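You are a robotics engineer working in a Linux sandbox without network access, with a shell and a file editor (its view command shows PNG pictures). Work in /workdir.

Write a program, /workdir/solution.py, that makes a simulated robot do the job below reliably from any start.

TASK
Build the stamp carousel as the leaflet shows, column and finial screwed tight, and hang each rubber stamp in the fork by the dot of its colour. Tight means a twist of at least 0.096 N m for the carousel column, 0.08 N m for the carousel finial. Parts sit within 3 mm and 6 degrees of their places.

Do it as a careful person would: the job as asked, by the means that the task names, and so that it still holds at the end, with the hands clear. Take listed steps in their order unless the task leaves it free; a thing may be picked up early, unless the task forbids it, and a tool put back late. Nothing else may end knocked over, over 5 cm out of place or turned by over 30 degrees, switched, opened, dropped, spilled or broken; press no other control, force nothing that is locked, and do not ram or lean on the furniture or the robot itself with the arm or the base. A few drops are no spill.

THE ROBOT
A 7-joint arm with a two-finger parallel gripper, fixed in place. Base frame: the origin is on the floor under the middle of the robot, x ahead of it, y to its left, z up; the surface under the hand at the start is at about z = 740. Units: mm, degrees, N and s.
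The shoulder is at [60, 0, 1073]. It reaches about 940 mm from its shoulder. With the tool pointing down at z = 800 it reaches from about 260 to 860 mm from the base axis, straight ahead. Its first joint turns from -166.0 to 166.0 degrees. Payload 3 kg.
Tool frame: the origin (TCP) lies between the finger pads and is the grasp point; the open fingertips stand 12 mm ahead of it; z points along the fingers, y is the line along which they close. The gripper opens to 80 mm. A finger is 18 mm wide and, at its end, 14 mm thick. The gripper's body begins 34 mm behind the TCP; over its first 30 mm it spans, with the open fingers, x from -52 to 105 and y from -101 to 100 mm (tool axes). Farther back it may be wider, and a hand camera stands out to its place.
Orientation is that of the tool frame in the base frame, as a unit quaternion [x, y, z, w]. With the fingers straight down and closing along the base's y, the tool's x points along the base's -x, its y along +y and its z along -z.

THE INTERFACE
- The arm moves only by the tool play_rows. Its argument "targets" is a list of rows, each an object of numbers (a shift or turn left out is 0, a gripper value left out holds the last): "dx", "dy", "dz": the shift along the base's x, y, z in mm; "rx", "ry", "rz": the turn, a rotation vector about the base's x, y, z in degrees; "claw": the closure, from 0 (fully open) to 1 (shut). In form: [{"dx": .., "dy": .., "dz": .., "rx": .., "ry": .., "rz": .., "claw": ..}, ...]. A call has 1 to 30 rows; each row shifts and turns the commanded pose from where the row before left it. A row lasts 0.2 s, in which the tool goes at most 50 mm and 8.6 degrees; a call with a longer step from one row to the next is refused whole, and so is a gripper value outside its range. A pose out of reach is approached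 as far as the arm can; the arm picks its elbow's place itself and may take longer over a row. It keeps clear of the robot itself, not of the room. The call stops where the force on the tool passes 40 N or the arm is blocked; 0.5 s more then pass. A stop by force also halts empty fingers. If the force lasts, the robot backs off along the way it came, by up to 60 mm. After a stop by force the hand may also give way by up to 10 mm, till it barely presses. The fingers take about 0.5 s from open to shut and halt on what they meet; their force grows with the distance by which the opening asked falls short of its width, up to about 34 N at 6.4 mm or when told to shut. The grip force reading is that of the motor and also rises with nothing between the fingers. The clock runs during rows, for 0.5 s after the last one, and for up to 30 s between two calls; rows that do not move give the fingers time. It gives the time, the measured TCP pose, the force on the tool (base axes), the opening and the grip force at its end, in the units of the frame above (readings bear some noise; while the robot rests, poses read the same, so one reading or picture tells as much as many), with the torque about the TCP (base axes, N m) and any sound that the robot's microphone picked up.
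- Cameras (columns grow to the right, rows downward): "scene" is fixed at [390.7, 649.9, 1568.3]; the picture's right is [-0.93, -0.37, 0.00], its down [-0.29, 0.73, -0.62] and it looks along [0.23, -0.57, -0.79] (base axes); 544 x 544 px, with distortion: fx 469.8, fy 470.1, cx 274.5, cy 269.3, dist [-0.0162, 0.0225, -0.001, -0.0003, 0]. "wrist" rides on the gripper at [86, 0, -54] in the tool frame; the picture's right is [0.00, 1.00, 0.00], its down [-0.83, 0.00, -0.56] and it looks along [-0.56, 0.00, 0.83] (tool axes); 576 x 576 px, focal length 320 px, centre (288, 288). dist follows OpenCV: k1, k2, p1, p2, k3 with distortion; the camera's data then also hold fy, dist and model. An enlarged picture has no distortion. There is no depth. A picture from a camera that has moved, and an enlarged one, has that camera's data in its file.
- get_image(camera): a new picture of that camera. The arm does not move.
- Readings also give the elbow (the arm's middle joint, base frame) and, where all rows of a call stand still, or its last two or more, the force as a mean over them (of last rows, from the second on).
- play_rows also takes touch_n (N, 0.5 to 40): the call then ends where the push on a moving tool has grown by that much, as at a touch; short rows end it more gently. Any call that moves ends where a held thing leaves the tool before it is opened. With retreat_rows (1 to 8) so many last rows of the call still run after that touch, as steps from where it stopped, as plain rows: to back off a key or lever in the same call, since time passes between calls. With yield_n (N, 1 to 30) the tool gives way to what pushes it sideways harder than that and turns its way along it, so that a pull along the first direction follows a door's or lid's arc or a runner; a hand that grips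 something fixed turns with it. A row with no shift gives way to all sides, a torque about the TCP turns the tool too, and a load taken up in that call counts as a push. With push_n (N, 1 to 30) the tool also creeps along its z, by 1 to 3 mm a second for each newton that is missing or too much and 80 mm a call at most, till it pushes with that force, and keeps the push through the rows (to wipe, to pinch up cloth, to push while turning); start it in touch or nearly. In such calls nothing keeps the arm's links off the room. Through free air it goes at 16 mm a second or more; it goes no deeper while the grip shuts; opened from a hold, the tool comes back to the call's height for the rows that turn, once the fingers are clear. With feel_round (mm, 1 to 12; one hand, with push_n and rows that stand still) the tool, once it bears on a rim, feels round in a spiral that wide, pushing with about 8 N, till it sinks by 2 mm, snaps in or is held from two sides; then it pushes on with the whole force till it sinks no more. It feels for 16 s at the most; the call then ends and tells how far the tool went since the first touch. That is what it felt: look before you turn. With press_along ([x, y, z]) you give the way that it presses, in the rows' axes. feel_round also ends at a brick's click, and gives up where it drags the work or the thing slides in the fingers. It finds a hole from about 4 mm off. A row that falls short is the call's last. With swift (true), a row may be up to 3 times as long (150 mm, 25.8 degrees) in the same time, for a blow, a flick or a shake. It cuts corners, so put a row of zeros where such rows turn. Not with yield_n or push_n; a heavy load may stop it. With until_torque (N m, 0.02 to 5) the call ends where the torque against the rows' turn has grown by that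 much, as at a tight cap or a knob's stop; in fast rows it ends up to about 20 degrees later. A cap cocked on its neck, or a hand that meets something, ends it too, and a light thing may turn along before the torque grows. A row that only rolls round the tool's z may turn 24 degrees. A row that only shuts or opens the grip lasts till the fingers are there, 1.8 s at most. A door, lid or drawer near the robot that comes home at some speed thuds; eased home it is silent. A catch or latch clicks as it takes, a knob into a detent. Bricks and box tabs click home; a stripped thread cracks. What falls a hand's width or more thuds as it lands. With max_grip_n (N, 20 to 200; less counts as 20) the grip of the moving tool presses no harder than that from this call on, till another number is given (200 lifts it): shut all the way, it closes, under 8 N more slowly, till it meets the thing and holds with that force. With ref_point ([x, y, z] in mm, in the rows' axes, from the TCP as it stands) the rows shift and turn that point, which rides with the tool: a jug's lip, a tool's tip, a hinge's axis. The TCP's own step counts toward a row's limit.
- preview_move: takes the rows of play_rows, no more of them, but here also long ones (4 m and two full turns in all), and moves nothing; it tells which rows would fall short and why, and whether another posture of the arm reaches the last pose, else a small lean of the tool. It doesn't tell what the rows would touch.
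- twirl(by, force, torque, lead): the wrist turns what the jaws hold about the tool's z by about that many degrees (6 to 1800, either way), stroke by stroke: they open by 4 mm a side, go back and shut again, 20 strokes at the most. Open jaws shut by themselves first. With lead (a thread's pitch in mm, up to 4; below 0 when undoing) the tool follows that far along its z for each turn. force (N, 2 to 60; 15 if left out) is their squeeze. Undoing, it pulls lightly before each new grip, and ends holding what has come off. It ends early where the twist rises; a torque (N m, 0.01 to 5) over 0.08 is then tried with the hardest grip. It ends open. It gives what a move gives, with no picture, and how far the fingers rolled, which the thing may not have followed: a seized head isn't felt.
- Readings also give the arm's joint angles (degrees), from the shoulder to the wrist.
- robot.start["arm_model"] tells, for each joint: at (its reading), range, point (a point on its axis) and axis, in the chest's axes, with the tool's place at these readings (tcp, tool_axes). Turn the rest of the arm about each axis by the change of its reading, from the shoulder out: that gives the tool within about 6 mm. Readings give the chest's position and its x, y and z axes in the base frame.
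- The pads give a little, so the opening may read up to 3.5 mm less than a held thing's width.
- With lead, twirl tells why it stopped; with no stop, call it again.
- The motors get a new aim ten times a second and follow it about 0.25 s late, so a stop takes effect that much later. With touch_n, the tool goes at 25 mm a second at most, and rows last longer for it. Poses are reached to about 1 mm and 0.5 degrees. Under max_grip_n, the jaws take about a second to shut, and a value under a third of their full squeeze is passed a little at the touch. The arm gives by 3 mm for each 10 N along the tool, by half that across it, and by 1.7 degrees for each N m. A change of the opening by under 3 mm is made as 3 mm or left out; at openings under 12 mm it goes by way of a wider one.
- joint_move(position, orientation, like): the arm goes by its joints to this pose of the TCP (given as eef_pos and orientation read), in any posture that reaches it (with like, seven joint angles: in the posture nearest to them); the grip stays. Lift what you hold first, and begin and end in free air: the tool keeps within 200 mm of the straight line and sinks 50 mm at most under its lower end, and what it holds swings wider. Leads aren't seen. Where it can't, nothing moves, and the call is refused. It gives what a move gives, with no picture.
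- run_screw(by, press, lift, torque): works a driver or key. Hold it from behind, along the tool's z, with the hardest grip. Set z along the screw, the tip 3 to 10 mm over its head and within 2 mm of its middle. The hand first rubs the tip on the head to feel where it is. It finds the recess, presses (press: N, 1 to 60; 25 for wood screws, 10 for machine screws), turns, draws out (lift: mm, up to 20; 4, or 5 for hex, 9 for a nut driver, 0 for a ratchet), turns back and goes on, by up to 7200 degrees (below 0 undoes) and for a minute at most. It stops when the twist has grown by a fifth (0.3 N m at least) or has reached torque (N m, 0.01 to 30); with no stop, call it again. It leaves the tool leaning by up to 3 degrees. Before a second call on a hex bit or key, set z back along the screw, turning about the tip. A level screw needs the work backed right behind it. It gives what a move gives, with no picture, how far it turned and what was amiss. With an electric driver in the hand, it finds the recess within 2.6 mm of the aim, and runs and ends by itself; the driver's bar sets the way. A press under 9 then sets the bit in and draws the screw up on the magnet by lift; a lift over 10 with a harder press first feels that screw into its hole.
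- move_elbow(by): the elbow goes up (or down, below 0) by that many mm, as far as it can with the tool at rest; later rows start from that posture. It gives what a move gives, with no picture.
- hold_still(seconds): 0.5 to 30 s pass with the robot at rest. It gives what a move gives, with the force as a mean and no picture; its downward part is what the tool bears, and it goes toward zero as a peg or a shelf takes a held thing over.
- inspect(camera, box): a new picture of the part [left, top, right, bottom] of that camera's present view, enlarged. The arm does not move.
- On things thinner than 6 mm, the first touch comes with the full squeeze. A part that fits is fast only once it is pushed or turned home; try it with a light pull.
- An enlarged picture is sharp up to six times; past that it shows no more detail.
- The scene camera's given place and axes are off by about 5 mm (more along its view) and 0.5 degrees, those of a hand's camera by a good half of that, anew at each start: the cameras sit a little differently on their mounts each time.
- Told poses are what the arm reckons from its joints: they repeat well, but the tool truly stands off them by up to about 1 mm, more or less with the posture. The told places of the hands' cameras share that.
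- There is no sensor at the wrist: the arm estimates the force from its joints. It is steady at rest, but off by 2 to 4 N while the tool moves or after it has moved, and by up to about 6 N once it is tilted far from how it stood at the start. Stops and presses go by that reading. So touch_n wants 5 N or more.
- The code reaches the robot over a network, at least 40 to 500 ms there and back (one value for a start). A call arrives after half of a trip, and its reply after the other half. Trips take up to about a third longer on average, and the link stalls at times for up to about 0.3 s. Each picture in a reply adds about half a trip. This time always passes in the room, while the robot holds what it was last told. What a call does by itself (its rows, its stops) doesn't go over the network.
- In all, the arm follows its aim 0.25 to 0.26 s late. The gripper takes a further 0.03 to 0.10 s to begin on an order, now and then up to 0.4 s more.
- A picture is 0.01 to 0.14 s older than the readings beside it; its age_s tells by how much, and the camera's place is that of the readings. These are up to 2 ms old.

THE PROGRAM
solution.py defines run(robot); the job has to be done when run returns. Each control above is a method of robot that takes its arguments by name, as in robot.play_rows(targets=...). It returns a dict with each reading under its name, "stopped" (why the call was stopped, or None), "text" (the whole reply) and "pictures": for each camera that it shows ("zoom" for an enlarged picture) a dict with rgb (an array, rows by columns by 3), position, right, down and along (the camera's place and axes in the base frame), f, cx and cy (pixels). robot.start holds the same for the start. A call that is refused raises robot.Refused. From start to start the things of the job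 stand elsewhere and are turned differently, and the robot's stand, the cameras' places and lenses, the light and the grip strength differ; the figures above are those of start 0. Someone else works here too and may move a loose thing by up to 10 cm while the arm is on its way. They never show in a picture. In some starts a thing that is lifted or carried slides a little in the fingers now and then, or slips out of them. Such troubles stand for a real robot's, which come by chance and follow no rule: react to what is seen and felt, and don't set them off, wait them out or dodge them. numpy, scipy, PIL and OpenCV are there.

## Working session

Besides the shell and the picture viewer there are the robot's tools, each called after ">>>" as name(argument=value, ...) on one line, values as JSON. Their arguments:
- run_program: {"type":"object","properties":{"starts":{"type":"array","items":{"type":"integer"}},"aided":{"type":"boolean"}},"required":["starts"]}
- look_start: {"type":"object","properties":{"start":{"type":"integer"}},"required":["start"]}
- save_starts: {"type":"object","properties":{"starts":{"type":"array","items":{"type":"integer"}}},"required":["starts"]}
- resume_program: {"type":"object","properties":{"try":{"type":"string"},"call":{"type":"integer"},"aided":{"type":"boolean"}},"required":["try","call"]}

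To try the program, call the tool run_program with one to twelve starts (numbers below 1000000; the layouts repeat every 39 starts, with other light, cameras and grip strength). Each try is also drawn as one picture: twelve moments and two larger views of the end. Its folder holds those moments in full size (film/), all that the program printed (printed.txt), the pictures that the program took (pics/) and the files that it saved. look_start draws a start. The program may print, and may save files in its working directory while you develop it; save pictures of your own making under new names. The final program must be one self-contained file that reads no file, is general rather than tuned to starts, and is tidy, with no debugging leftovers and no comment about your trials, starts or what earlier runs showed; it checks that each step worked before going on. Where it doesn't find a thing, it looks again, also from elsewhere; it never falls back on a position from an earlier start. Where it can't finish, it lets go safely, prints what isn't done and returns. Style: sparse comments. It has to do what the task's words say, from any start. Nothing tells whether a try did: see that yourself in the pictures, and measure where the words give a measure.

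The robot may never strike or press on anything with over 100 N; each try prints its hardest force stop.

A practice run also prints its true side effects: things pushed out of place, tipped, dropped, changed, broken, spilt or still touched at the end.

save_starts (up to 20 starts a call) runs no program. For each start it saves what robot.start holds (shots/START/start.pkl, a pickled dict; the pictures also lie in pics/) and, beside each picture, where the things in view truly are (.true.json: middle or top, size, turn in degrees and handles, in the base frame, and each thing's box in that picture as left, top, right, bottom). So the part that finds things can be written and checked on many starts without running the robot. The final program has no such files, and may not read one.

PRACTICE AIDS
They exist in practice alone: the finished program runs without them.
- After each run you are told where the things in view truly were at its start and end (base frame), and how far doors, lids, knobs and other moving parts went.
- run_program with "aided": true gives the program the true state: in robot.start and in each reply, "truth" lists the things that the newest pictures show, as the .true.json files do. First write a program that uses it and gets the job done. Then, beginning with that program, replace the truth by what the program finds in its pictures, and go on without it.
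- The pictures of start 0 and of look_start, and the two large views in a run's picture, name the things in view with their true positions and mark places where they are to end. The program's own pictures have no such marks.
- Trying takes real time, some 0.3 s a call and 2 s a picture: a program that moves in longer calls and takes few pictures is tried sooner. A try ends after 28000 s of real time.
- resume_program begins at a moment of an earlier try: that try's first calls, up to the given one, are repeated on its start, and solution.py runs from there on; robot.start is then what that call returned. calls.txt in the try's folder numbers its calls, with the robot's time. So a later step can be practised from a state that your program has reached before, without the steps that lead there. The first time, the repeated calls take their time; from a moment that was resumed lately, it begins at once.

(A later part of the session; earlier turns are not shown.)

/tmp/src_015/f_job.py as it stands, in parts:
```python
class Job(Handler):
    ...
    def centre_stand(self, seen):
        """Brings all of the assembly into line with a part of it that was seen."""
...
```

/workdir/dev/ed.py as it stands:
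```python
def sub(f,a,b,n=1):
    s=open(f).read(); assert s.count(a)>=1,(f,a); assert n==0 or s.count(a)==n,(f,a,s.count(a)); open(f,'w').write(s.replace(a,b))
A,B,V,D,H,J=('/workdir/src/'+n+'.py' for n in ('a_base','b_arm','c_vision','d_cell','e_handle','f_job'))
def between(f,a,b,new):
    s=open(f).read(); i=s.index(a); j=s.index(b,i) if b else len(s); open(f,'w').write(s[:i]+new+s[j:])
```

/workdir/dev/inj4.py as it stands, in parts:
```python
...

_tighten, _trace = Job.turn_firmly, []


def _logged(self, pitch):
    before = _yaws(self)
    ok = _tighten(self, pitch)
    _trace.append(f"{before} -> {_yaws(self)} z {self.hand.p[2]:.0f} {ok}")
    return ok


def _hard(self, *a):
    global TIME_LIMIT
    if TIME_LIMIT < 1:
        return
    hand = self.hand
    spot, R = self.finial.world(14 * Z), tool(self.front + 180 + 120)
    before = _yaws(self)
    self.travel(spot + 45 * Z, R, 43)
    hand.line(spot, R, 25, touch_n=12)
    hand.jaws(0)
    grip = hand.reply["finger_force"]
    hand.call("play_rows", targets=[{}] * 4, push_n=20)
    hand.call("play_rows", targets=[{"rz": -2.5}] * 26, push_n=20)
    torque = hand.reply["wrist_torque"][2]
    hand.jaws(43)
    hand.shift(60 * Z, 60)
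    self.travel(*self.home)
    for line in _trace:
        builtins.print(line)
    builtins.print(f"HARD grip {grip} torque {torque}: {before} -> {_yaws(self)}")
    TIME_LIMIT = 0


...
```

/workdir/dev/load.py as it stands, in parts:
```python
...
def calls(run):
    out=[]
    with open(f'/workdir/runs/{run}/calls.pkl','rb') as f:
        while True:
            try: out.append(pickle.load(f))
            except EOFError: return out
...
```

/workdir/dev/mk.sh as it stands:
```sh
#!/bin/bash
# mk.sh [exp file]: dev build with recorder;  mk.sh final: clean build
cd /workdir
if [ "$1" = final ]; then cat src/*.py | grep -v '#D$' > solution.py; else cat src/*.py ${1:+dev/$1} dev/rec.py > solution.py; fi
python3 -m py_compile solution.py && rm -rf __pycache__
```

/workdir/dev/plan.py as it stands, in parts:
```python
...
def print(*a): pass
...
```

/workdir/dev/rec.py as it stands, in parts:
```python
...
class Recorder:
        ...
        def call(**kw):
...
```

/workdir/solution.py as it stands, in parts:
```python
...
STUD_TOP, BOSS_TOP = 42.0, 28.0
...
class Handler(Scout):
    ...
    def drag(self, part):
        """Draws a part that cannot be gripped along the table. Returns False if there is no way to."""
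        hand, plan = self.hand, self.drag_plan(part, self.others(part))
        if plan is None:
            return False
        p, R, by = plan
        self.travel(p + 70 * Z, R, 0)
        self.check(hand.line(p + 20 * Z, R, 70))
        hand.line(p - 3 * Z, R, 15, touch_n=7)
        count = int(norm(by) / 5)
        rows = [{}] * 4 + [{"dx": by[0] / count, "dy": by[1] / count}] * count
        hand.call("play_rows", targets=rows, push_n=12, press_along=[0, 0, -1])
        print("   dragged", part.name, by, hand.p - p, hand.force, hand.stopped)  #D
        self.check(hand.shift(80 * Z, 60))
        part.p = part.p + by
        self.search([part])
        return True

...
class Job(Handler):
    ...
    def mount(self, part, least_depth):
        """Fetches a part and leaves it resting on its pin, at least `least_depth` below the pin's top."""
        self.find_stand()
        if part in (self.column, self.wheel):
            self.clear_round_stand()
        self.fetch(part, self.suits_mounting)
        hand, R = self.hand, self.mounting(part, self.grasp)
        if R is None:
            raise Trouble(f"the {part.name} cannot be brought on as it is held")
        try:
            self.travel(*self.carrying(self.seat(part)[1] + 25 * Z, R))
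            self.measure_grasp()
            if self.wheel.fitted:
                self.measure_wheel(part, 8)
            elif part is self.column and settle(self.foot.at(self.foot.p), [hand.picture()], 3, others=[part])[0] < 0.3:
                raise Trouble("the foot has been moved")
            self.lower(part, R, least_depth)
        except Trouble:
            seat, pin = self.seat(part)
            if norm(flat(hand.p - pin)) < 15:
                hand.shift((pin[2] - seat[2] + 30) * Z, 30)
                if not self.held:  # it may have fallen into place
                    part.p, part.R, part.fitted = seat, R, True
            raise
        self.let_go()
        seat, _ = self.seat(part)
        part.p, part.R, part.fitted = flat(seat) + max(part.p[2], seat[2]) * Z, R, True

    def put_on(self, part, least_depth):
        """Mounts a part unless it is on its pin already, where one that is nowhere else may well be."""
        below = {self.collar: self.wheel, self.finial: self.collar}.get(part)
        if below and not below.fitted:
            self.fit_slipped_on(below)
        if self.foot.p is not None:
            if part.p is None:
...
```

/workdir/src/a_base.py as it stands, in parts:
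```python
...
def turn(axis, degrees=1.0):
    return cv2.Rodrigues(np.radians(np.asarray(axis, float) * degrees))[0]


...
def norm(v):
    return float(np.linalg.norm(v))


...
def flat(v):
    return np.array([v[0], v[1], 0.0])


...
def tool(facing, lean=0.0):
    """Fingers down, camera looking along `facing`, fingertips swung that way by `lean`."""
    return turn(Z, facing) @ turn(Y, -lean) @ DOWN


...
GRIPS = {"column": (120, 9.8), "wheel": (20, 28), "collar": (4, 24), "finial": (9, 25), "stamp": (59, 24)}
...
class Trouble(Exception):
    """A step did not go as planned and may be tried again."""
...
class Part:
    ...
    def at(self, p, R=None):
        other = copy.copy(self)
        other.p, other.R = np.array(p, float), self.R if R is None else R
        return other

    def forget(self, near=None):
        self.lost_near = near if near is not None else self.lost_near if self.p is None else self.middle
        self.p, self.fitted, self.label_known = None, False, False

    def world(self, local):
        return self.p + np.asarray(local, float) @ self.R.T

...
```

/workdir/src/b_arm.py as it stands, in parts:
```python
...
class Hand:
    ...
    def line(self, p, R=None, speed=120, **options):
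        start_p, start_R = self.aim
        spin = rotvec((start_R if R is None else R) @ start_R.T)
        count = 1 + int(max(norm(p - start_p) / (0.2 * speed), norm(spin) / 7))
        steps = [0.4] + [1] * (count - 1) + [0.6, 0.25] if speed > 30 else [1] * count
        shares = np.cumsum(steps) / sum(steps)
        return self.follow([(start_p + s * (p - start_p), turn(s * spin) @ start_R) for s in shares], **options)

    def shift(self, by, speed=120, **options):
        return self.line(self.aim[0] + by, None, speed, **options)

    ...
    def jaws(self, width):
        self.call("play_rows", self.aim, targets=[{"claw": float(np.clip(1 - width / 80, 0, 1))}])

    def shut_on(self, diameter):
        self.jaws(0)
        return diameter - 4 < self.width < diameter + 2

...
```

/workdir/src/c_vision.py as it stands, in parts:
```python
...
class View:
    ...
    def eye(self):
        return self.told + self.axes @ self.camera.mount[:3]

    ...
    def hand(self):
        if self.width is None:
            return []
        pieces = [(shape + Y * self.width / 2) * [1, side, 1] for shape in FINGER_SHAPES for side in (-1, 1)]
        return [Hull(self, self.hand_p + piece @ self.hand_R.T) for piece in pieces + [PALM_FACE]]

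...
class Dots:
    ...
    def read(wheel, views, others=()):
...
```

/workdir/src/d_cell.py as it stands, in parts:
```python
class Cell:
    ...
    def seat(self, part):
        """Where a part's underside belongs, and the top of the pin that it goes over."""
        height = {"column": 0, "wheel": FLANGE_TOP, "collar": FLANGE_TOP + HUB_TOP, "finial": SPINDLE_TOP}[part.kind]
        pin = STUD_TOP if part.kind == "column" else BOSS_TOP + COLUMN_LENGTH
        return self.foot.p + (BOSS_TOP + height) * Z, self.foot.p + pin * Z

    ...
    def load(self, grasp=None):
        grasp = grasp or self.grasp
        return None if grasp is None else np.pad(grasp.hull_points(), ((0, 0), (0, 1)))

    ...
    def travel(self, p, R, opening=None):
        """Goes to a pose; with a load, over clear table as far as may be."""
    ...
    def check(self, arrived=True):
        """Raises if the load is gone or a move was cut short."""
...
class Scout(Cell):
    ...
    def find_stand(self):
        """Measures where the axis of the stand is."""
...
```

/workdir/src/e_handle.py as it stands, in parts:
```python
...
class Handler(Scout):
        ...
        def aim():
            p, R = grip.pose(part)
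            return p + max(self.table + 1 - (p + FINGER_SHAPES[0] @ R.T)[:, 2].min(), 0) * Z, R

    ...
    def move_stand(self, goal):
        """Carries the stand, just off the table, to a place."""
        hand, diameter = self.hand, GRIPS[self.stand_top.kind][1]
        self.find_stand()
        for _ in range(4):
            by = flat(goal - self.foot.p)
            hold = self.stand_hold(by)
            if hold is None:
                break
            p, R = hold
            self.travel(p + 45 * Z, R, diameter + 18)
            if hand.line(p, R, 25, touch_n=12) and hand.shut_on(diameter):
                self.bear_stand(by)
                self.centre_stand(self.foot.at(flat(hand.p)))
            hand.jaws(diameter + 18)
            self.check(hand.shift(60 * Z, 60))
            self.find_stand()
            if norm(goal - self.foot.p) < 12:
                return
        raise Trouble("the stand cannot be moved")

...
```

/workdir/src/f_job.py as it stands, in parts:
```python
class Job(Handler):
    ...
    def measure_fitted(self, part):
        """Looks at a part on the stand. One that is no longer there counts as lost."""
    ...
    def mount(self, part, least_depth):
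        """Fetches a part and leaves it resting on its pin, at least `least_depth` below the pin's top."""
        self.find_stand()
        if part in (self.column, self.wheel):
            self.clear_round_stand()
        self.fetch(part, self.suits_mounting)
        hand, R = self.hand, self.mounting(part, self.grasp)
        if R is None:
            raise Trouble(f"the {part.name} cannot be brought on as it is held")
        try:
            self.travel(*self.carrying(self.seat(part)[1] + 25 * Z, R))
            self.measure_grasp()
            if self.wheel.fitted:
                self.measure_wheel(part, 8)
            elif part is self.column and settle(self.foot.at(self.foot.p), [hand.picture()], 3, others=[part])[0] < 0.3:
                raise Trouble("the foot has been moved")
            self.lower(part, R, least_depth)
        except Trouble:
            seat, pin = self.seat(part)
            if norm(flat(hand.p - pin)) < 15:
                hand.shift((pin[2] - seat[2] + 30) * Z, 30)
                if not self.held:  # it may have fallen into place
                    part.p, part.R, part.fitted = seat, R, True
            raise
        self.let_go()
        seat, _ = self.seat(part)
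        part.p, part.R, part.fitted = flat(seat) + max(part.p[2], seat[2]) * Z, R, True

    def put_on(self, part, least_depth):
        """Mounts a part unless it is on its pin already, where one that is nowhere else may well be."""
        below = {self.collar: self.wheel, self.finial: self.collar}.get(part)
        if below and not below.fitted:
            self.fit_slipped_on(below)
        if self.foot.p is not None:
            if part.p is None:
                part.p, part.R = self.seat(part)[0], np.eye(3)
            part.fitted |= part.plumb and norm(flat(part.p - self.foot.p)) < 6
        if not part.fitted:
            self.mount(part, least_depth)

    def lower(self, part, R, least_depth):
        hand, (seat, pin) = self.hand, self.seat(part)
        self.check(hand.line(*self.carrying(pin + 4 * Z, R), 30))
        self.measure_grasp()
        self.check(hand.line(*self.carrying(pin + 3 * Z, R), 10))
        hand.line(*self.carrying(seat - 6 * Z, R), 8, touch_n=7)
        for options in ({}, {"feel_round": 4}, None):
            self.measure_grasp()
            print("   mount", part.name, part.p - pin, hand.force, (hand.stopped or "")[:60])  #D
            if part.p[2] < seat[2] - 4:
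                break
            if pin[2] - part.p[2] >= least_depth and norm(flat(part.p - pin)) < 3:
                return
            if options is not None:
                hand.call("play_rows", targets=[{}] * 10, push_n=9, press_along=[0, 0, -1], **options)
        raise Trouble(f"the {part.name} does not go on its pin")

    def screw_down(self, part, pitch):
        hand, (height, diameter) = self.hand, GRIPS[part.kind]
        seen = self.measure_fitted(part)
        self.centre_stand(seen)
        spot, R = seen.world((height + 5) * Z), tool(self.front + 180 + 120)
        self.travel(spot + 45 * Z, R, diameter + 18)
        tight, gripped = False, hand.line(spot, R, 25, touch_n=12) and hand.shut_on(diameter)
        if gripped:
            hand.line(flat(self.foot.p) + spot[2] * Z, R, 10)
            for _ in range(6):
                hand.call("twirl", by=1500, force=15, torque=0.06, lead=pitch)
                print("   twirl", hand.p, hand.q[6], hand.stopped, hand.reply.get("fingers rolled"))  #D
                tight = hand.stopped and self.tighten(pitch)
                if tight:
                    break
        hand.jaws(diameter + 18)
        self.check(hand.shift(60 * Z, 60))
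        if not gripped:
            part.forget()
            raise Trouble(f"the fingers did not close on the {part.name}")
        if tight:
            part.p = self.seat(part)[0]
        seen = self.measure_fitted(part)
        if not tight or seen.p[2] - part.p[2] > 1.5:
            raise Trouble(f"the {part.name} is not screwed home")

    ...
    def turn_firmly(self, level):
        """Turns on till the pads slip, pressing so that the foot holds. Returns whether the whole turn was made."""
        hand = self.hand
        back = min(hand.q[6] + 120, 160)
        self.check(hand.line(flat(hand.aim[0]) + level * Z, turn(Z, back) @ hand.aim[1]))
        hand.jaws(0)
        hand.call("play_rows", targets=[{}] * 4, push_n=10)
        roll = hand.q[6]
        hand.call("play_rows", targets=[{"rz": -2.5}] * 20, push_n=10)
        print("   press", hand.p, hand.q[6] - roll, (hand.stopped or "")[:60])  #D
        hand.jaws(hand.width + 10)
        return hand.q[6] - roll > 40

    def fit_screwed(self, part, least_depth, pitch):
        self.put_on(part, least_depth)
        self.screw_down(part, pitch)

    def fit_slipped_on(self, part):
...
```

```bash
cd /workdir && export OMP_NUM_THREADS=1 && python3 - <<'EOF'
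exec(open('dev/ed.py').read())
sub(J, '''        hand.call("play_rows", targets=[{}] * 4, push_n=10)
        roll = hand.q[6]
        hand.call("play_rows", targets=[{"rz": -2.5}] * 20, push_n=10)
''', '''        push, roll = float(np.clip(hand.reply["finger_force"] / 3, 6, 13)), hand.q[6]
        hand.call("play_rows", targets=[{}] * 4, push_n=push)
        hand.call("play_rows", targets=[{"rz": -2.5}] * 20, push_n=push)
''')
sub(J, '''                if tight:
                    break
        hand.jaws(diameter + 18)''', '''                if tight:
                    break
            self.centre_stand(part.at(hand.p))
        hand.jaws(diameter + 18)''')
sub(J, '''        seen = self.measure_fitted(part)
        if not tight or seen.p[2]''', '''        seen = self.measure_fitted(part)
        self.centre_stand(seen)
        if not tight or seen.p[2]''')
EOF
dev/mk.sh inj4.py && sed -n '/def screw_down/,/def fit_screwed/p' src/f_job.py | grep -v '#D$'
```

```text
    def screw_down(self, part, pitch):
        hand, (height, diameter) = self.hand, GRIPS[part.kind]
        seen = self.measure_fitted(part)
        self.centre_stand(seen)
        spot, R = seen.world((height + 5) * Z), tool(self.front + 180 + 120)
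        self.travel(spot + 45 * Z, R, diameter + 18)
        tight, gripped = False, hand.line(spot, R, 25, touch_n=12) and hand.shut_on(diameter)
        if gripped:
            hand.line(flat(self.foot.p) + spot[2] * Z, R, 10)
            for _ in range(6):
                hand.call("twirl", by=1500, force=15, torque=0.06, lead=pitch)
                tight = hand.stopped and self.tighten(pitch)
                if tight:
                    break
            self.centre_stand(part.at(hand.p))
        hand.jaws(diameter + 18)
        self.check(hand.shift(60 * Z, 60))
        if not gripped:
            part.forget()
            raise Trouble(f"the fingers did not close on the {part.name}")
        if tight:
            part.p = self.seat(part)[0]
        seen = self.measure_fitted(part)
        self.centre_stand(seen)
        if not tight or seen.p[2] - part.p[2] > 1.5:
            raise Trouble(f"the {part.name} is not screwed home")

    def tighten(self, pitch):
        """Turns a part to the end of its thread. Returns whether it bears the twist there."""
        hand, level = self.hand, self.hand.p[2]
        self.turn_firmly(level)
        hand.call("twirl", by=90, force=15, torque=0.12, lead=pitch)
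        bears = "twist" in (hand.stopped or "") and abs(hand.reply["fingers rolled"]) < 40
        return bears and self.turn_firmly(level)  # a twirl may ease the part back as it lets go

    def turn_firmly(self, level):
        """Turns on till the pads slip, pressing so that the foot holds. Returns whether the whole turn was made."""
        hand = self.hand
        back = min(hand.q[6] + 120, 160)
        self.check(hand.line(flat(hand.aim[0]) + level * Z, turn(Z, back) @ hand.aim[1]))
        hand.jaws(0)
        push, roll = float(np.clip(hand.reply["finger_force"] / 3, 6, 13)), hand.q[6]
        hand.call("play_rows", targets=[{}] * 4, push_n=push)
        hand.call("play_rows", targets=[{"rz": -2.5}] * 20, push_n=push)
        hand.jaws(hand.width + 10)
        return hand.q[6] - roll > 40

    def fit_screwed(self, part, least_depth, pitch):
```

>>> run_program(starts=[122,12,113], aided=true)

```text
start 122: the program ran to its end; ended at 1243 s after 618 calls; force stops 0; side effects: none; picture: runs/045_start122/film.png
truly, at the start (base frame, mm): carousel wheel middle [707.0, 421.0, 755.0], turned -157.0 degrees; brass collar middle [419.0, 150.0, 744.0], turned -72.0 degrees; red rubber stamp middle [694.0, -29.0, 776.0], turned 18.0 degrees; orange rubber stamp middle [839.0, -86.0, 776.0], turned -144.0 degrees; yellow rubber stamp middle [535.0, 77.0, 776.0], turned 82.0 degrees; green rubber stamp middle [729.0, 73.0, 776.0], turned -109.0 degrees; blue rubber stamp middle [600.0, 96.0, 776.0], turned 66.0 degrees; purple rubber stamp middle [814.0, 25.0, 776.0], turned -78.0 degrees; pink rubber stamp middle [634.0, -154.0, 776.0], turned 178.0 degrees; brown rubber stamp middle [607.0, -92.0, 776.0], turned -19.0 degrees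; black rubber stamp middle [717.0, -146.0, 776.0], turned -178.0 degrees; white rubber stamp middle [639.0, 34.0, 776.0], turned 65.0 degrees; carousel column middle [459.0, 396.0, 757.0], turned 173.0 degrees; carousel finial middle [650.0, 616.0, 755.0], turned -50.0 degrees; carousel foot middle [660.0, 200.0, 761.0], turned -90.0 degrees
truly, at the end (base frame, mm): carousel wheel middle [707.0, 421.0, 755.0], turned -157.0 degrees; red rubber stamp middle [694.0, -29.0, 776.0], turned 18.0 degrees; orange rubber stamp middle [839.0, -86.0, 776.0], turned -144.0 degrees; green rubber stamp middle [729.0, 73.0, 776.0], turned -109.0 degrees; blue rubber stamp middle [600.0, 96.0, 776.0], turned 66.0 degrees; purple rubber stamp middle [814.0, 25.0, 776.0], turned -78.0 degrees; pink rubber stamp middle [634.0, -154.0, 776.0], turned 178.0 degrees; brown rubber stamp middle [607.0, -92.0, 776.0], turned -19.0 degrees; black rubber stamp middle [717.0, -146.0, 776.0], turned -178.0 degrees; white rubber stamp middle [639.0, 34.0, 776.0], turned 65.0 degrees; carousel column middle [379.0, 409.0, 844.0], turned -20.0 degrees; carousel finial middle [650.0, 616.0, 755.0], turned -50.0 degrees; carousel foot middle [379.0, 409.0, 761.0], turned -92.0 degrees
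[172] Trying again: the column did not stay on the stand
[212] Trying again: the foot has been moved
[288] Trying again: the stand is not to be seen
[354] Trying again: the stand is not to be seen
[618] cpu 48 calls 618

start 12: the program ran to its end; ended at 1105 s after 427 calls; force stops 0; side effects: carousel finial is still touched; carousel collar does not stay where it was left; carousel finial does not stay where it was left; carousel wheel does not stay where it was left; carousel column does not stay where it was left; picture: runs/045_start12/film.png
truly, at the start (base frame, mm): carousel wheel middle [676.0, 472.0, 755.0], turned 80.0 degrees; brass collar middle [537.0, 56.0, 744.0], turned 23.0 degrees; red rubber stamp middle [608.0, -195.0, 776.0], turned -72.0 degrees; orange rubber stamp middle [706.0, -159.0, 776.0], turned 119.0 degrees; yellow rubber stamp middle [632.0, 39.0, 776.0], turned 140.0 degrees; green rubber stamp middle [703.0, 43.0, 776.0], turned -56.0 degrees; blue rubber stamp middle [625.0, -32.0, 776.0], turned -178.0 degrees; purple rubber stamp middle [732.0, -70.0, 776.0], turned 147.0 degrees; pink rubber stamp middle [541.0, -200.0, 776.0], turned 144.0 degrees; brown rubber stamp middle [632.0, -325.0, 776.0], turned -85.0 degrees; black rubber stamp middle [752.0, -230.0, 776.0], turned -130.0 degrees; white rubber stamp middle [481.0, -28.0, 776.0], turned -49.0 degrees; carousel column middle [480.0, 193.0, 757.0], turned 145.0 degrees; carousel finial middle [638.0, 278.0, 755.0], turned 139.0 degrees; carousel foot middle [660.0, 150.0, 761.0], turned -90.0 degrees
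truly, at the end (base frame, mm): carousel wheel middle [394.0, 105.0, 954.0], turned -115.0 degrees; brass collar middle [395.0, 105.0, 973.0], turned 20.0 degrees; red rubber stamp middle [608.0, -195.0, 776.0], turned -72.0 degrees; orange rubber stamp middle [706.0, -159.0, 776.0], turned 119.0 degrees; yellow rubber stamp middle [392.0, -225.0, 776.0], turned 111.0 degrees; green rubber stamp middle [389.0, 227.0, 776.0], turned 95.0 degrees; blue rubber stamp middle [625.0, -32.0, 776.0], turned -178.0 degrees; purple rubber stamp middle [732.0, -70.0, 776.0], turned 147.0 degrees; pink rubber stamp middle [541.0, -200.0, 776.0], turned 144.0 degrees; brown rubber stamp middle [632.0, -325.0, 776.0], turned -85.0 degrees; black rubber stamp middle [752.0, -230.0, 776.0], turned -130.0 degrees; white rubber stamp middle [481.0, -28.0, 776.0], turned -49.0 degrees; carousel column middle [395.0, 105.0, 914.0], turned -152.0 degrees; carousel finial middle [395.0, 105.0, 994.0], turned 149.0 degrees; carousel foot middle [394.0, 104.0, 831.0], turned 153.0 degrees
fin 139 col -13 foo -90 -> fin 139 col -29 foo -90 z 891 True
fin 139 col -30 foo -90 -> fin 139 col -30 foo -90 z 890 True
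fin -71 col -30 foo -90 -> fin -95 col -35 foo -90 z 920 True
fin -94 col -35 foo -90 -> fin -95 col -35 foo -90 z 918 True
HARD grip 19.7 torque 1.28: fin -95 col -35 foo -90 -> fin 149 col -152 foo 153
[427] cpu 32 calls 427

start 113: the program ran to its end; ended at 924 s after 376 calls; force stops 0; side effects: none; picture: runs/045_start113/film.png
truly, at the start (base frame, mm): carousel wheel middle [651.0, 530.0, 755.0], turned -145.0 degrees; brass collar middle [390.0, 461.0, 744.0], turned 98.0 degrees; red rubber stamp middle [577.0, -99.0, 776.0], turned -133.0 degrees; orange rubber stamp middle [688.0, -62.0, 776.0], turned -86.0 degrees; yellow rubber stamp middle [489.0, 103.0, 776.0], turned 55.0 degrees; green rubber stamp middle [516.0, 4.0, 776.0], turned -15.0 degrees; blue rubber stamp middle [714.0, 152.0, 776.0], turned 115.0 degrees; purple rubber stamp middle [759.0, 69.0, 776.0], turned -121.0 degrees; pink rubber stamp middle [596.0, -40.0, 776.0], turned -31.0 degrees; brown rubber stamp middle [462.0, -219.0, 776.0], turned 173.0 degrees; black rubber stamp middle [639.0, -214.0, 776.0], turned -159.0 degrees; white rubber stamp middle [398.0, 48.0, 776.0], turned -113.0 degrees; carousel column middle [384.0, 301.0, 757.0], turned 95.0 degrees; carousel finial middle [404.0, 515.0, 755.0], turned 140.0 degrees; carousel foot middle [610.0, 200.0, 761.0], turned -90.0 degrees
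truly, at the end (base frame, mm): carousel wheel middle [610.0, 202.0, 883.0], turned 4.0 degrees; brass collar middle [610.0, 202.0, 903.0], turned 86.0 degrees; red rubber stamp middle [577.0, -99.0, 776.0], turned -133.0 degrees; orange rubber stamp middle [688.0, -62.0, 776.0], turned -86.0 degrees; yellow rubber stamp middle [489.0, 103.0, 776.0], turned 55.0 degrees; green rubber stamp middle [516.0, 4.0, 776.0], turned -15.0 degrees; blue rubber stamp middle [780.0, -29.0, 776.0], turned -155.0 degrees; purple rubber stamp middle [759.0, 69.0, 776.0], turned -121.0 degrees; pink rubber stamp middle [596.0, -40.0, 776.0], turned -31.0 degrees; brown rubber stamp middle [462.0, -219.0, 776.0], turned 173.0 degrees; black rubber stamp middle [639.0, -214.0, 776.0], turned -159.0 degrees; white rubber stamp middle [398.0, 48.0, 776.0], turned -113.0 degrees; carousel column middle [610.0, 202.0, 843.0], turned -5.0 degrees; carousel finial middle [610.0, 202.0, 923.0], turned -85.0 degrees; carousel foot middle [610.0, 202.0, 761.0], turned -95.0 degrees
fin 140 col 18 foo -90 -> fin 140 col 0 foo -90 z 891 True
fin 140 col 4 foo -90 -> fin 140 col -1 foo -91 z 891 True
fin -71 col -1 foo -91 -> fin -81 col -1 foo -91 z 920 True
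fin -81 col -1 foo -91 -> fin -85 col -4 foo -94 z 917 True
HARD grip 45.4 torque 0.97: fin -85 col -4 foo -94 -> fin -85 col -5 foo -95
[376] cpu 29 calls 376
```

```bash
cd /workdir && export OMP_NUM_THREADS=1 && cut -c1-170 runs/045_start122/log.txt | sed -n '/== column/,$p' | head -60; python3 - <<'EOF'
exec(open('/workdir/dev/load.py').read())
C=calls('045_start12')
for i in range(len(C)-14,len(C)):
    n,k,r=C[i]
    if isinstance(r,dict) and 'eef_pos' in r and n not in('get_image','inspect'): print(i,n,str(k)[-50:],r['eef_pos'],'F',r['wrist_force'],'w',r['width'],r['finger_force'],(r['stopped'] or '')[:150])
EOF
```

```text
[36]    == column at 67.4
[45]    look foot 0.92 [659.92 199.66 740.24] [0.41 0.25 0.43] [-0.  0.  1.]
[48]    fetch column [384.29 406.3  753.8 ] [ 0.99 -0.13  0.04] Grip(spin=0, lean=-45, slant=0)
[53]    refind column 0.9 0.87 [383.83 405.42 753.41] [-0.46 -0.88 -0.39]
[57]    refind column 0.87 0.87 [383.63 405.66 753.61] [-0.21  0.24  0.2 ]
[62]    grasp column 0 0.91 [-0.14  0.06  0.19] [ 0.04 -0.15  0.08]
[67]    grasp column 0 0.89 [-0.43  0.17 -0.18] [ 0.01 -1.26  0.07]
[71]    grasp column 0 0.93 [-0.32 -0.11 -1.06] [0.02 0.34 0.01]
[75]    grasp column 0 0.93 [-0.02  0.43  0.28] [ 0.   -0.    0.23]
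[75]    mount column [ 0.44  0.14 -9.28] [4.1 0.2 2.9] 
[90]    look column 0.86 [660.11 200.05 773.02] [0.19 0.39 0.49] [-0.  0.  1.]
[96]    twirl [660.6 199.5 894.6] 118.8 None 970.0
[97]    twirl [660.  199.7 893.4] -19.8 the twist at the wrist rose to the torque asked for 417.0
[103]    press [660.3 199.2 892.2] 46.2 
[107]    proof [657.  203.  892.6] 19.5 None 90.0
[108]    twirl [656.9 202.1 892.1] 21.1 the twist at the wrist rose to the torque asked for 1.0
[114]    press [657.8 203.6 887.6] 43.69999999999999 stopped in row 20: the held thing left the tool; the command
[118]    proof [657.9 203.3 887.5] -65.4 the jaws are shut, and hold nothing 0.0
[119]    twirl [657.9 203.3 887.5] -65.4 the jaws are shut, and hold nothing 0.0
[125]    press [659.1 203.7 884.2] 45.5 
[129]    proof [659.1 203.7 884.2] -69.3 the jaws are shut, and hold nothing 0.0
[130]    twirl [659.1 203.7 884.2] -69.3 the jaws are shut, and hold nothing 0.0
[136]    press [660.5 204.3 884.2] 44.89999999999999 
[140]    proof [660.4 204.3 884.2] -70.0 the jaws are shut, and hold nothing 0.0
[141]    twirl [660.4 204.3 884.2] -70.0 the jaws are shut, and hold nothing 0.0
[147]    press [662.3 205.  884.2] 44.89999999999999 
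[151]    proof [662.2 205.  884.2] -70.0 the jaws are shut, and hold nothing 0.0
[163]    look column 0.14 [665.39 200.8  772.33] [ 3.19 -4.2  -0.21] [0. 0. 1.]
[172]    look column 0.41 [660.12 191.84 770.86] [ -2.08 -13.16  -1.67] [-0.01  0.01  1.  ]
[172] Trying again: the column did not stay on the stand
[181]    propped column 0.63 0.83 0.92 [660.67 190.6  767.59] [-0.  0.  1.] 0.0
[181]    propped column 0.6 0.04 0.17 [ 629.38 -103.63  798.26] [ 0.13 -0.93 -0.35] 0.83
[181]    propped column 0.53 0.01 0.16 [629.76 -98.93 802.3 ] [ 0.12 -0.92 -0.37] 0.83
[181]    propped column 0.51 0.83 0.92 [660.67 190.6  767.59] [-0.  0.  1.] 0.83
[181]    locate column [660.67 190.6  767.59] [-0.  0.  1.]
[190]    look foot 0.85 [660.66 190.91 739.98] [ -1.54 -14.09   0.17] [0. 0. 1.]
[193]    fetch column [660.67 190.6  767.59] [-0.  0.  1.] Grip(spin=-90, lean=0, slant=0)
[197]    refind column 0.88 0.85 [660.48 190.6  767.59] [-0.2  0.   0. ]
[201]    refind column 0.88 0.75 [660.61 190.56 767.59] [ 0.14 -0.04  0.  ]
[206]    grasp column 0 0.86 [ 0.12  0.34 -0.86] [-0.06 -0.03 -0.12]
[210]    grasp column 0 0.86 [0.09 0.16 0.24] [-0.12 -0.25 -0.18]
[212] Trying again: the foot has been moved
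[212]    park column [381.05 409.12 739.81] [-0.  0.  1.]
[216]    grasp column 0 0.82 [-0.64 -0.53 -0.04] [ 0.05  0.02 -0.05]
[231]    look foot 0.0 [652.66 182.91 739.81] [-8. -8.  0.] [-0. -0.  1.]
[240]    look foot 0.02 [647.57 170.64 740.93] [-13.08 -20.26   1.12] [0. 0. 1.]
[288] Trying again: the stand is not to be seen
[297]    look foot 0.0 [661.99 197.57 739.81] [1.33 6.67 0.  ] [-0. -0.  1.]
[306]    look foot 0.02 [647.83 170.57 740.7 ] [-12.83 -20.34   0.89] [0. 0. 1.]
[354] Trying again: the stand is not to be seen
[363]    look foot 0.0 [652.66 182.91 739.81] [-8. -8.  0.] [-0. -0.  1.]
[372]    look foot 0.02 [647.88 170.33 740.82] [-12.77 -20.58   1.  ] [0. 0. 1.]
[420] Trying again: the stand is not to be seen
[429]    look foot 0.0 [657.99 185.57 739.81] [-2.67 -5.33  0.  ] [-0. -0.  1.]
[438]    look foot 0.02 [647.67 170.38 741.11] [-12.99 -20.52   1.3 ] [0. 0. 1.]
[486] Trying again: the stand is not to be seen
[495]    look foot 0.0 [659.32 186.91 739.81] [-1.33 -4.    0.  ] [-0. -0.  1.]
[504]    look foot 0.02 [644.78 171.04 739.61] [-15.88 -19.86  -0.2 ] [ 0. -0.  1.]
[552] Trying again: the stand is not to be seen
[561]    look foot 0.0 [665.99 196.24 739.81] [5.33 5.33 0.  ] [-0. -0.  1.]
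417 play_rows {'targets': [{'claw': 0.4625}]} [659.0, 147.8, 987.6] F [0.0, -0.8, 2.3] w 42.9 0.1 
418 joint_move 735237504, 51.6354644605868, -119.99971794728934]} [659.6, 149.3, 966.2] F [0.3, -2.6, 1.2] w 42.9 0.1 
419 play_rows  'rx': 0.0, 'ry': 0.0, 'rz': 0.0}], 'touch_n': 12} [659.4, 149.8, 921.9] F [-0.1, -2.4, 0.7] w 42.9 0.0 
420 play_rows {'targets': [{'claw': 1.0}]} [659.2, 149.7, 922.1] F [-0.4, -2.6, 0.9] w 24.0 19.7 
421 play_rows {'targets': [{}, {}, {}, {}], 'push_n': 20} [659.7, 149.5, 919.3] F [-6.4, -4.1, 17.1] w 24.3 19.6 
422 play_rows  -2.5}, {'rz': -2.5}, {'rz': -2.5}], 'push_n': 20} [661.9, 150.5, 915.1] F [-1.3, -3.0, 20.5] w 24.6 19.8 
423 play_rows {'targets': [{'claw': 0.4625}]} [660.7, 152.3, 916.6] F [-5.4, 0.6, 5.7] w 41.1 0.0 
424 play_rows 99999999999773, 'rx': 0.0, 'ry': 0.0, 'rz': 0.0}]} [659.8, 149.2, 958.8] F [0.2, -2.5, -15.4] w 42.6 0.2 
425 joint_move 01051902488, 48.5665107540463, 19.01635896461499]} [393.2, 114.6, 986.2] F [0.0, -2.2, -14.7] w 42.6 0.2 
```

View /workdir/runs/045_start122/film.png

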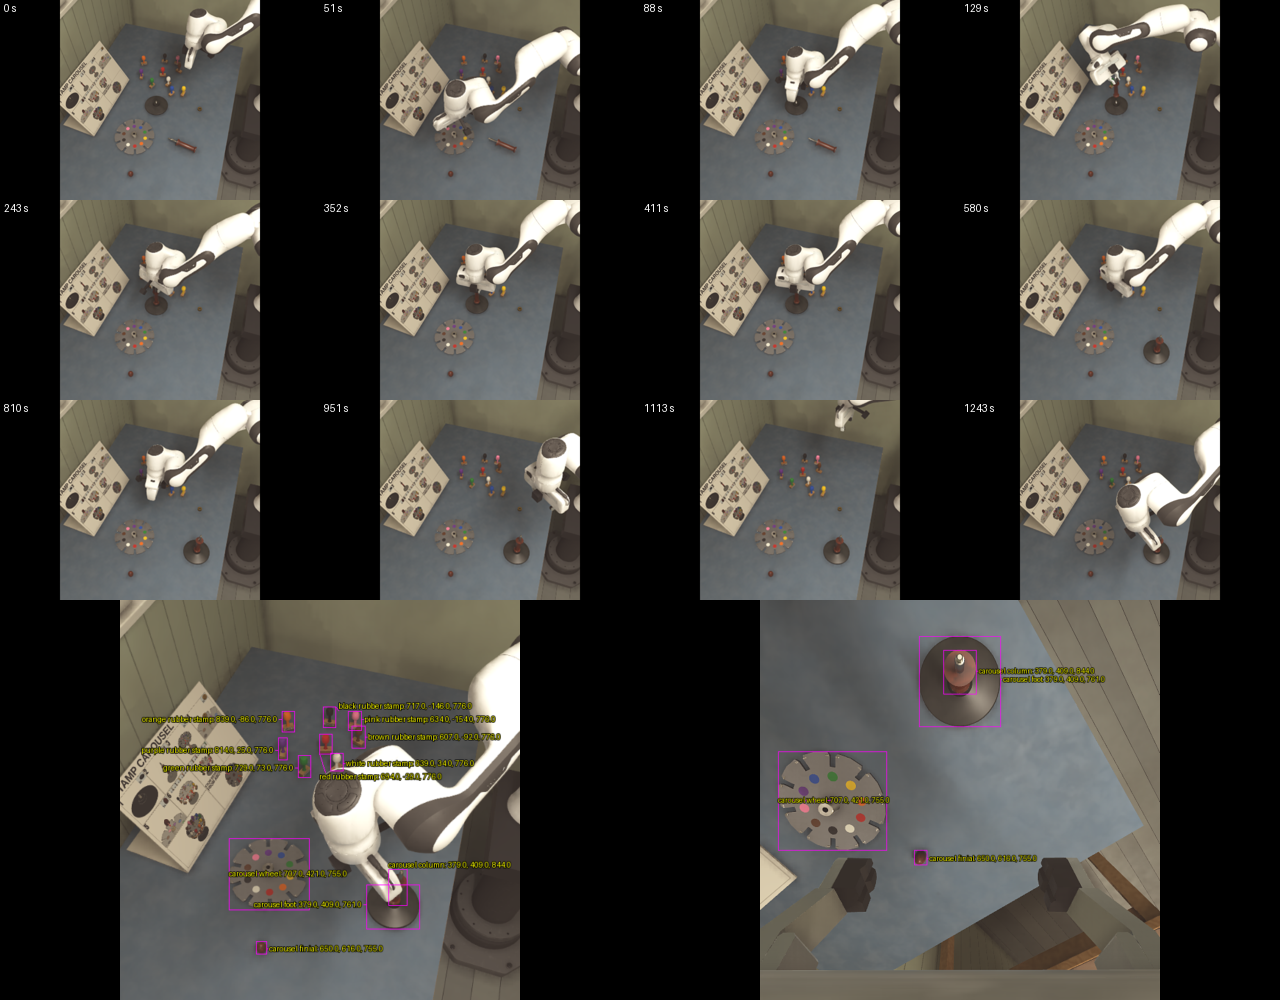

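```bash
cd /workdir && export OMP_NUM_THREADS=1 && sed -n '/def seek_stand/,/def find_stand/p' src/d_cell.py && python3 - <<'EOF'
exec(open('dev/ed.py').read())
between(J, "    def screw_down(self, part, pitch):", "    def fit_screwed(", '''    def screw_down(self, part, pitch):
        hand, (height, diameter) = self.hand, GRIPS[part.kind]
        seen = self.measure_fitted(part)
        self.centre_stand(seen)
        spot, R = seen.world((height + 5) * Z), tool(self.front + 180 + 120)
        self.travel(spot + 45 * Z, R, diameter + 18)
        tight, gripped = False, hand.line(spot, R, 25, touch_n=12) and hand.shut_on(diameter)
        if gripped:
            hand.line(flat(self.foot.p) + spot[2] * Z, R, 10)
            tight = self.twirl_home(pitch) and self.tighten(self.seat(part)[0] + (height + 7) * Z, diameter)
        hand.jaws(diameter + 18)
        self.check(hand.shift(60 * Z, 60))
        if not gripped:
            part.forget()
            raise Trouble(f"the fingers did not close on the {part.name}")
        if hand.p[2] - 60 < spot[2] - 2:
            part.p = self.seat(part)[0]
        seen = self.measure_fitted(part)
        self.centre_stand(seen)
        if not tight or seen.p[2] - self.seat(part)[0][2] > 1.5:
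            raise Trouble(f"the {part.name} is not screwed home")

    def twirl_home(self, pitch):
        """Twirls a part down its thread. Returns whether it then bears the twist that counts as tight."""
        hand = self.hand
        for _ in range(6):
            hand.call("twirl", by=1500, force=15, torque=0.06, lead=pitch)
            print("   twirl", hand.p, hand.q[6], hand.stopped, hand.reply.get("fingers rolled"))  #D
            if hand.stopped:
                hand.call("twirl", by=45, force=15, torque=0.1, lead=pitch)
                print("   proof", hand.p, hand.q[6], hand.stopped, hand.reply.get("fingers rolled"))  #D
                return "twist" in (hand.stopped or "")
        return False

    def tighten(self, spot, diameter):
        """Turns on to the thread's end, where the pads slip; a push makes the foot hold. Returns whether it did."""
        hand = self.hand
        back = min(hand.q[6] + 120, 160)
        if not (hand.line(spot, turn(Z, back) @ hand.aim[1]) and hand.shut_on(diameter)):
            return False
        push, roll = float(np.clip(hand.reply["finger_force"] / 3, 6, 13)), hand.q[6]
        hand.call("play_rows", targets=[{}] * 4, push_n=push)
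        hand.call("play_rows", targets=[{"rz": -2.5}] * 18, push_n=push)
        print("   press", hand.p, hand.q[6] - roll, hand.width, (hand.stopped or "")[:60])  #D
        return not hand.stopped and hand.q[6] - roll > 35

''')
between(J, "    def put_on(self, part, least_depth):", "    def lower(", '''    def on_its_pin(self, part):
        """Whether a part stands on the stand's axis, where one that is nowhere else may well be."""
        if self.foot.p is None:
            return False
        if part.p is None:
            part.p, part.R = self.seat(part)[0], np.eye(3)
        return part.plumb and norm(flat(part.p - self.foot.p)) < 6

    def put_on(self, part, least_depth):
        below = {self.collar: self.wheel, self.finial: self.collar}.get(part)
        if below and not below.fitted:
            self.fit_slipped_on(below)
        if not (part.fitted or self.on_its_pin(part)):
            self.find_stand()
            if not self.on_its_pin(part):
                self.mount(part, least_depth)
        part.fitted = True

''')
sub(J, '''        self.find_stand()
        if part in (self.column, self.wheel):''', '''        if part in (self.column, self.wheel):''')
EOF
grep -n 'self.mount(' src/*.py; sed -n '/def find_lost/,/^    def [a-z_]*(self.*):$/p' src/d_cell.py src/e_handle.py | head -40
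```

```text
    def seek_stand(self):
        """Looks all over the table for a stand that is not where it was."""
        part, floor = (self.wheel, self.wheel.p[2]) if self.wheel.fitted else (self.foot, self.table)
        for sideways in (0, 13):
            found = self.chart(self.survey(sideways), floor, self.top).find(part, self.loose, self.top, props=False)
            if found:
                if part.p is None:
                    part.p = found.p
                return self.centre_stand(found)
        raise Trouble("the stand is not to be seen")

    def find_stand(self):
src/f_job.py:96:                self.mount(part, least_depth)
    def find_lost(self):
        """Looks for all that has gone missing since the last search: it could lie in the hand's way."""
        self.search([part for part in self.parts if part.p is None and part.lost_near is not None])

    def astray(self, views):
```

```bash
cd /workdir && export OMP_NUM_THREADS=1 && python3 - <<'EOF'
exec(open('dev/ed.py').read())
between(J, "        if hand.p[2] - 60 < spot[2] - 2:", "    def twirl_home(", '''        seat, _ = self.seat(part)
        part.p = seat if tight else (seat + seen.p) / 2
        seen = self.measure_fitted(part)
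        self.centre_stand(seen)
        if not tight or seen.p[2] - seat[2] > 1.5:
            part.p = seen.p
            raise Trouble(f"the {part.name} is not screwed home")

''')
sub(J, '''            part.p, part.R = self.seat(part)[0], np.eye(3)
        return part.plumb and norm''', '''            part.p, part.R = self.seat(part)[0], np.eye(3)
        if part is self.column and part.plumb and part.p[2] > self.table + BOSS_TOP - 5:  # so the foot is under it
            self.centre_stand(part)
        return part.plumb and norm''')
s=open('dev/inj4.py').read()
s=s.replace("Job.turn_firmly","Job.tighten").replace("def _logged(self, pitch):","def _logged(self, *a):").replace("_tighten(self, pitch)","_tighten(self, *a)")
s=s.replace("push_n=20","push_n=12").replace("* 26","* 12").replace("14 * Z","17 * Z")
s=s.replace("    _trace.append(f\"{before}","    builtins.print(f\"{before}")
open('dev/inj4.py','w').write(s)
EOF
dev/mk.sh inj4.py && grep -n '_logged\|push_n=12' solution.py | head
```

```text
1688:        hand.call("play_rows", targets=rows, push_n=12, press_along=[0, 0, -1])
2209:def _logged(self, *a):
2227:    hand.call("play_rows", targets=[{}] * 4, push_n=12)
2228:    hand.call("play_rows", targets=[{"rz": -2.5}] * 12, push_n=12)
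2245:Job.tighten, Job.hang_all = _logged, _hard
```

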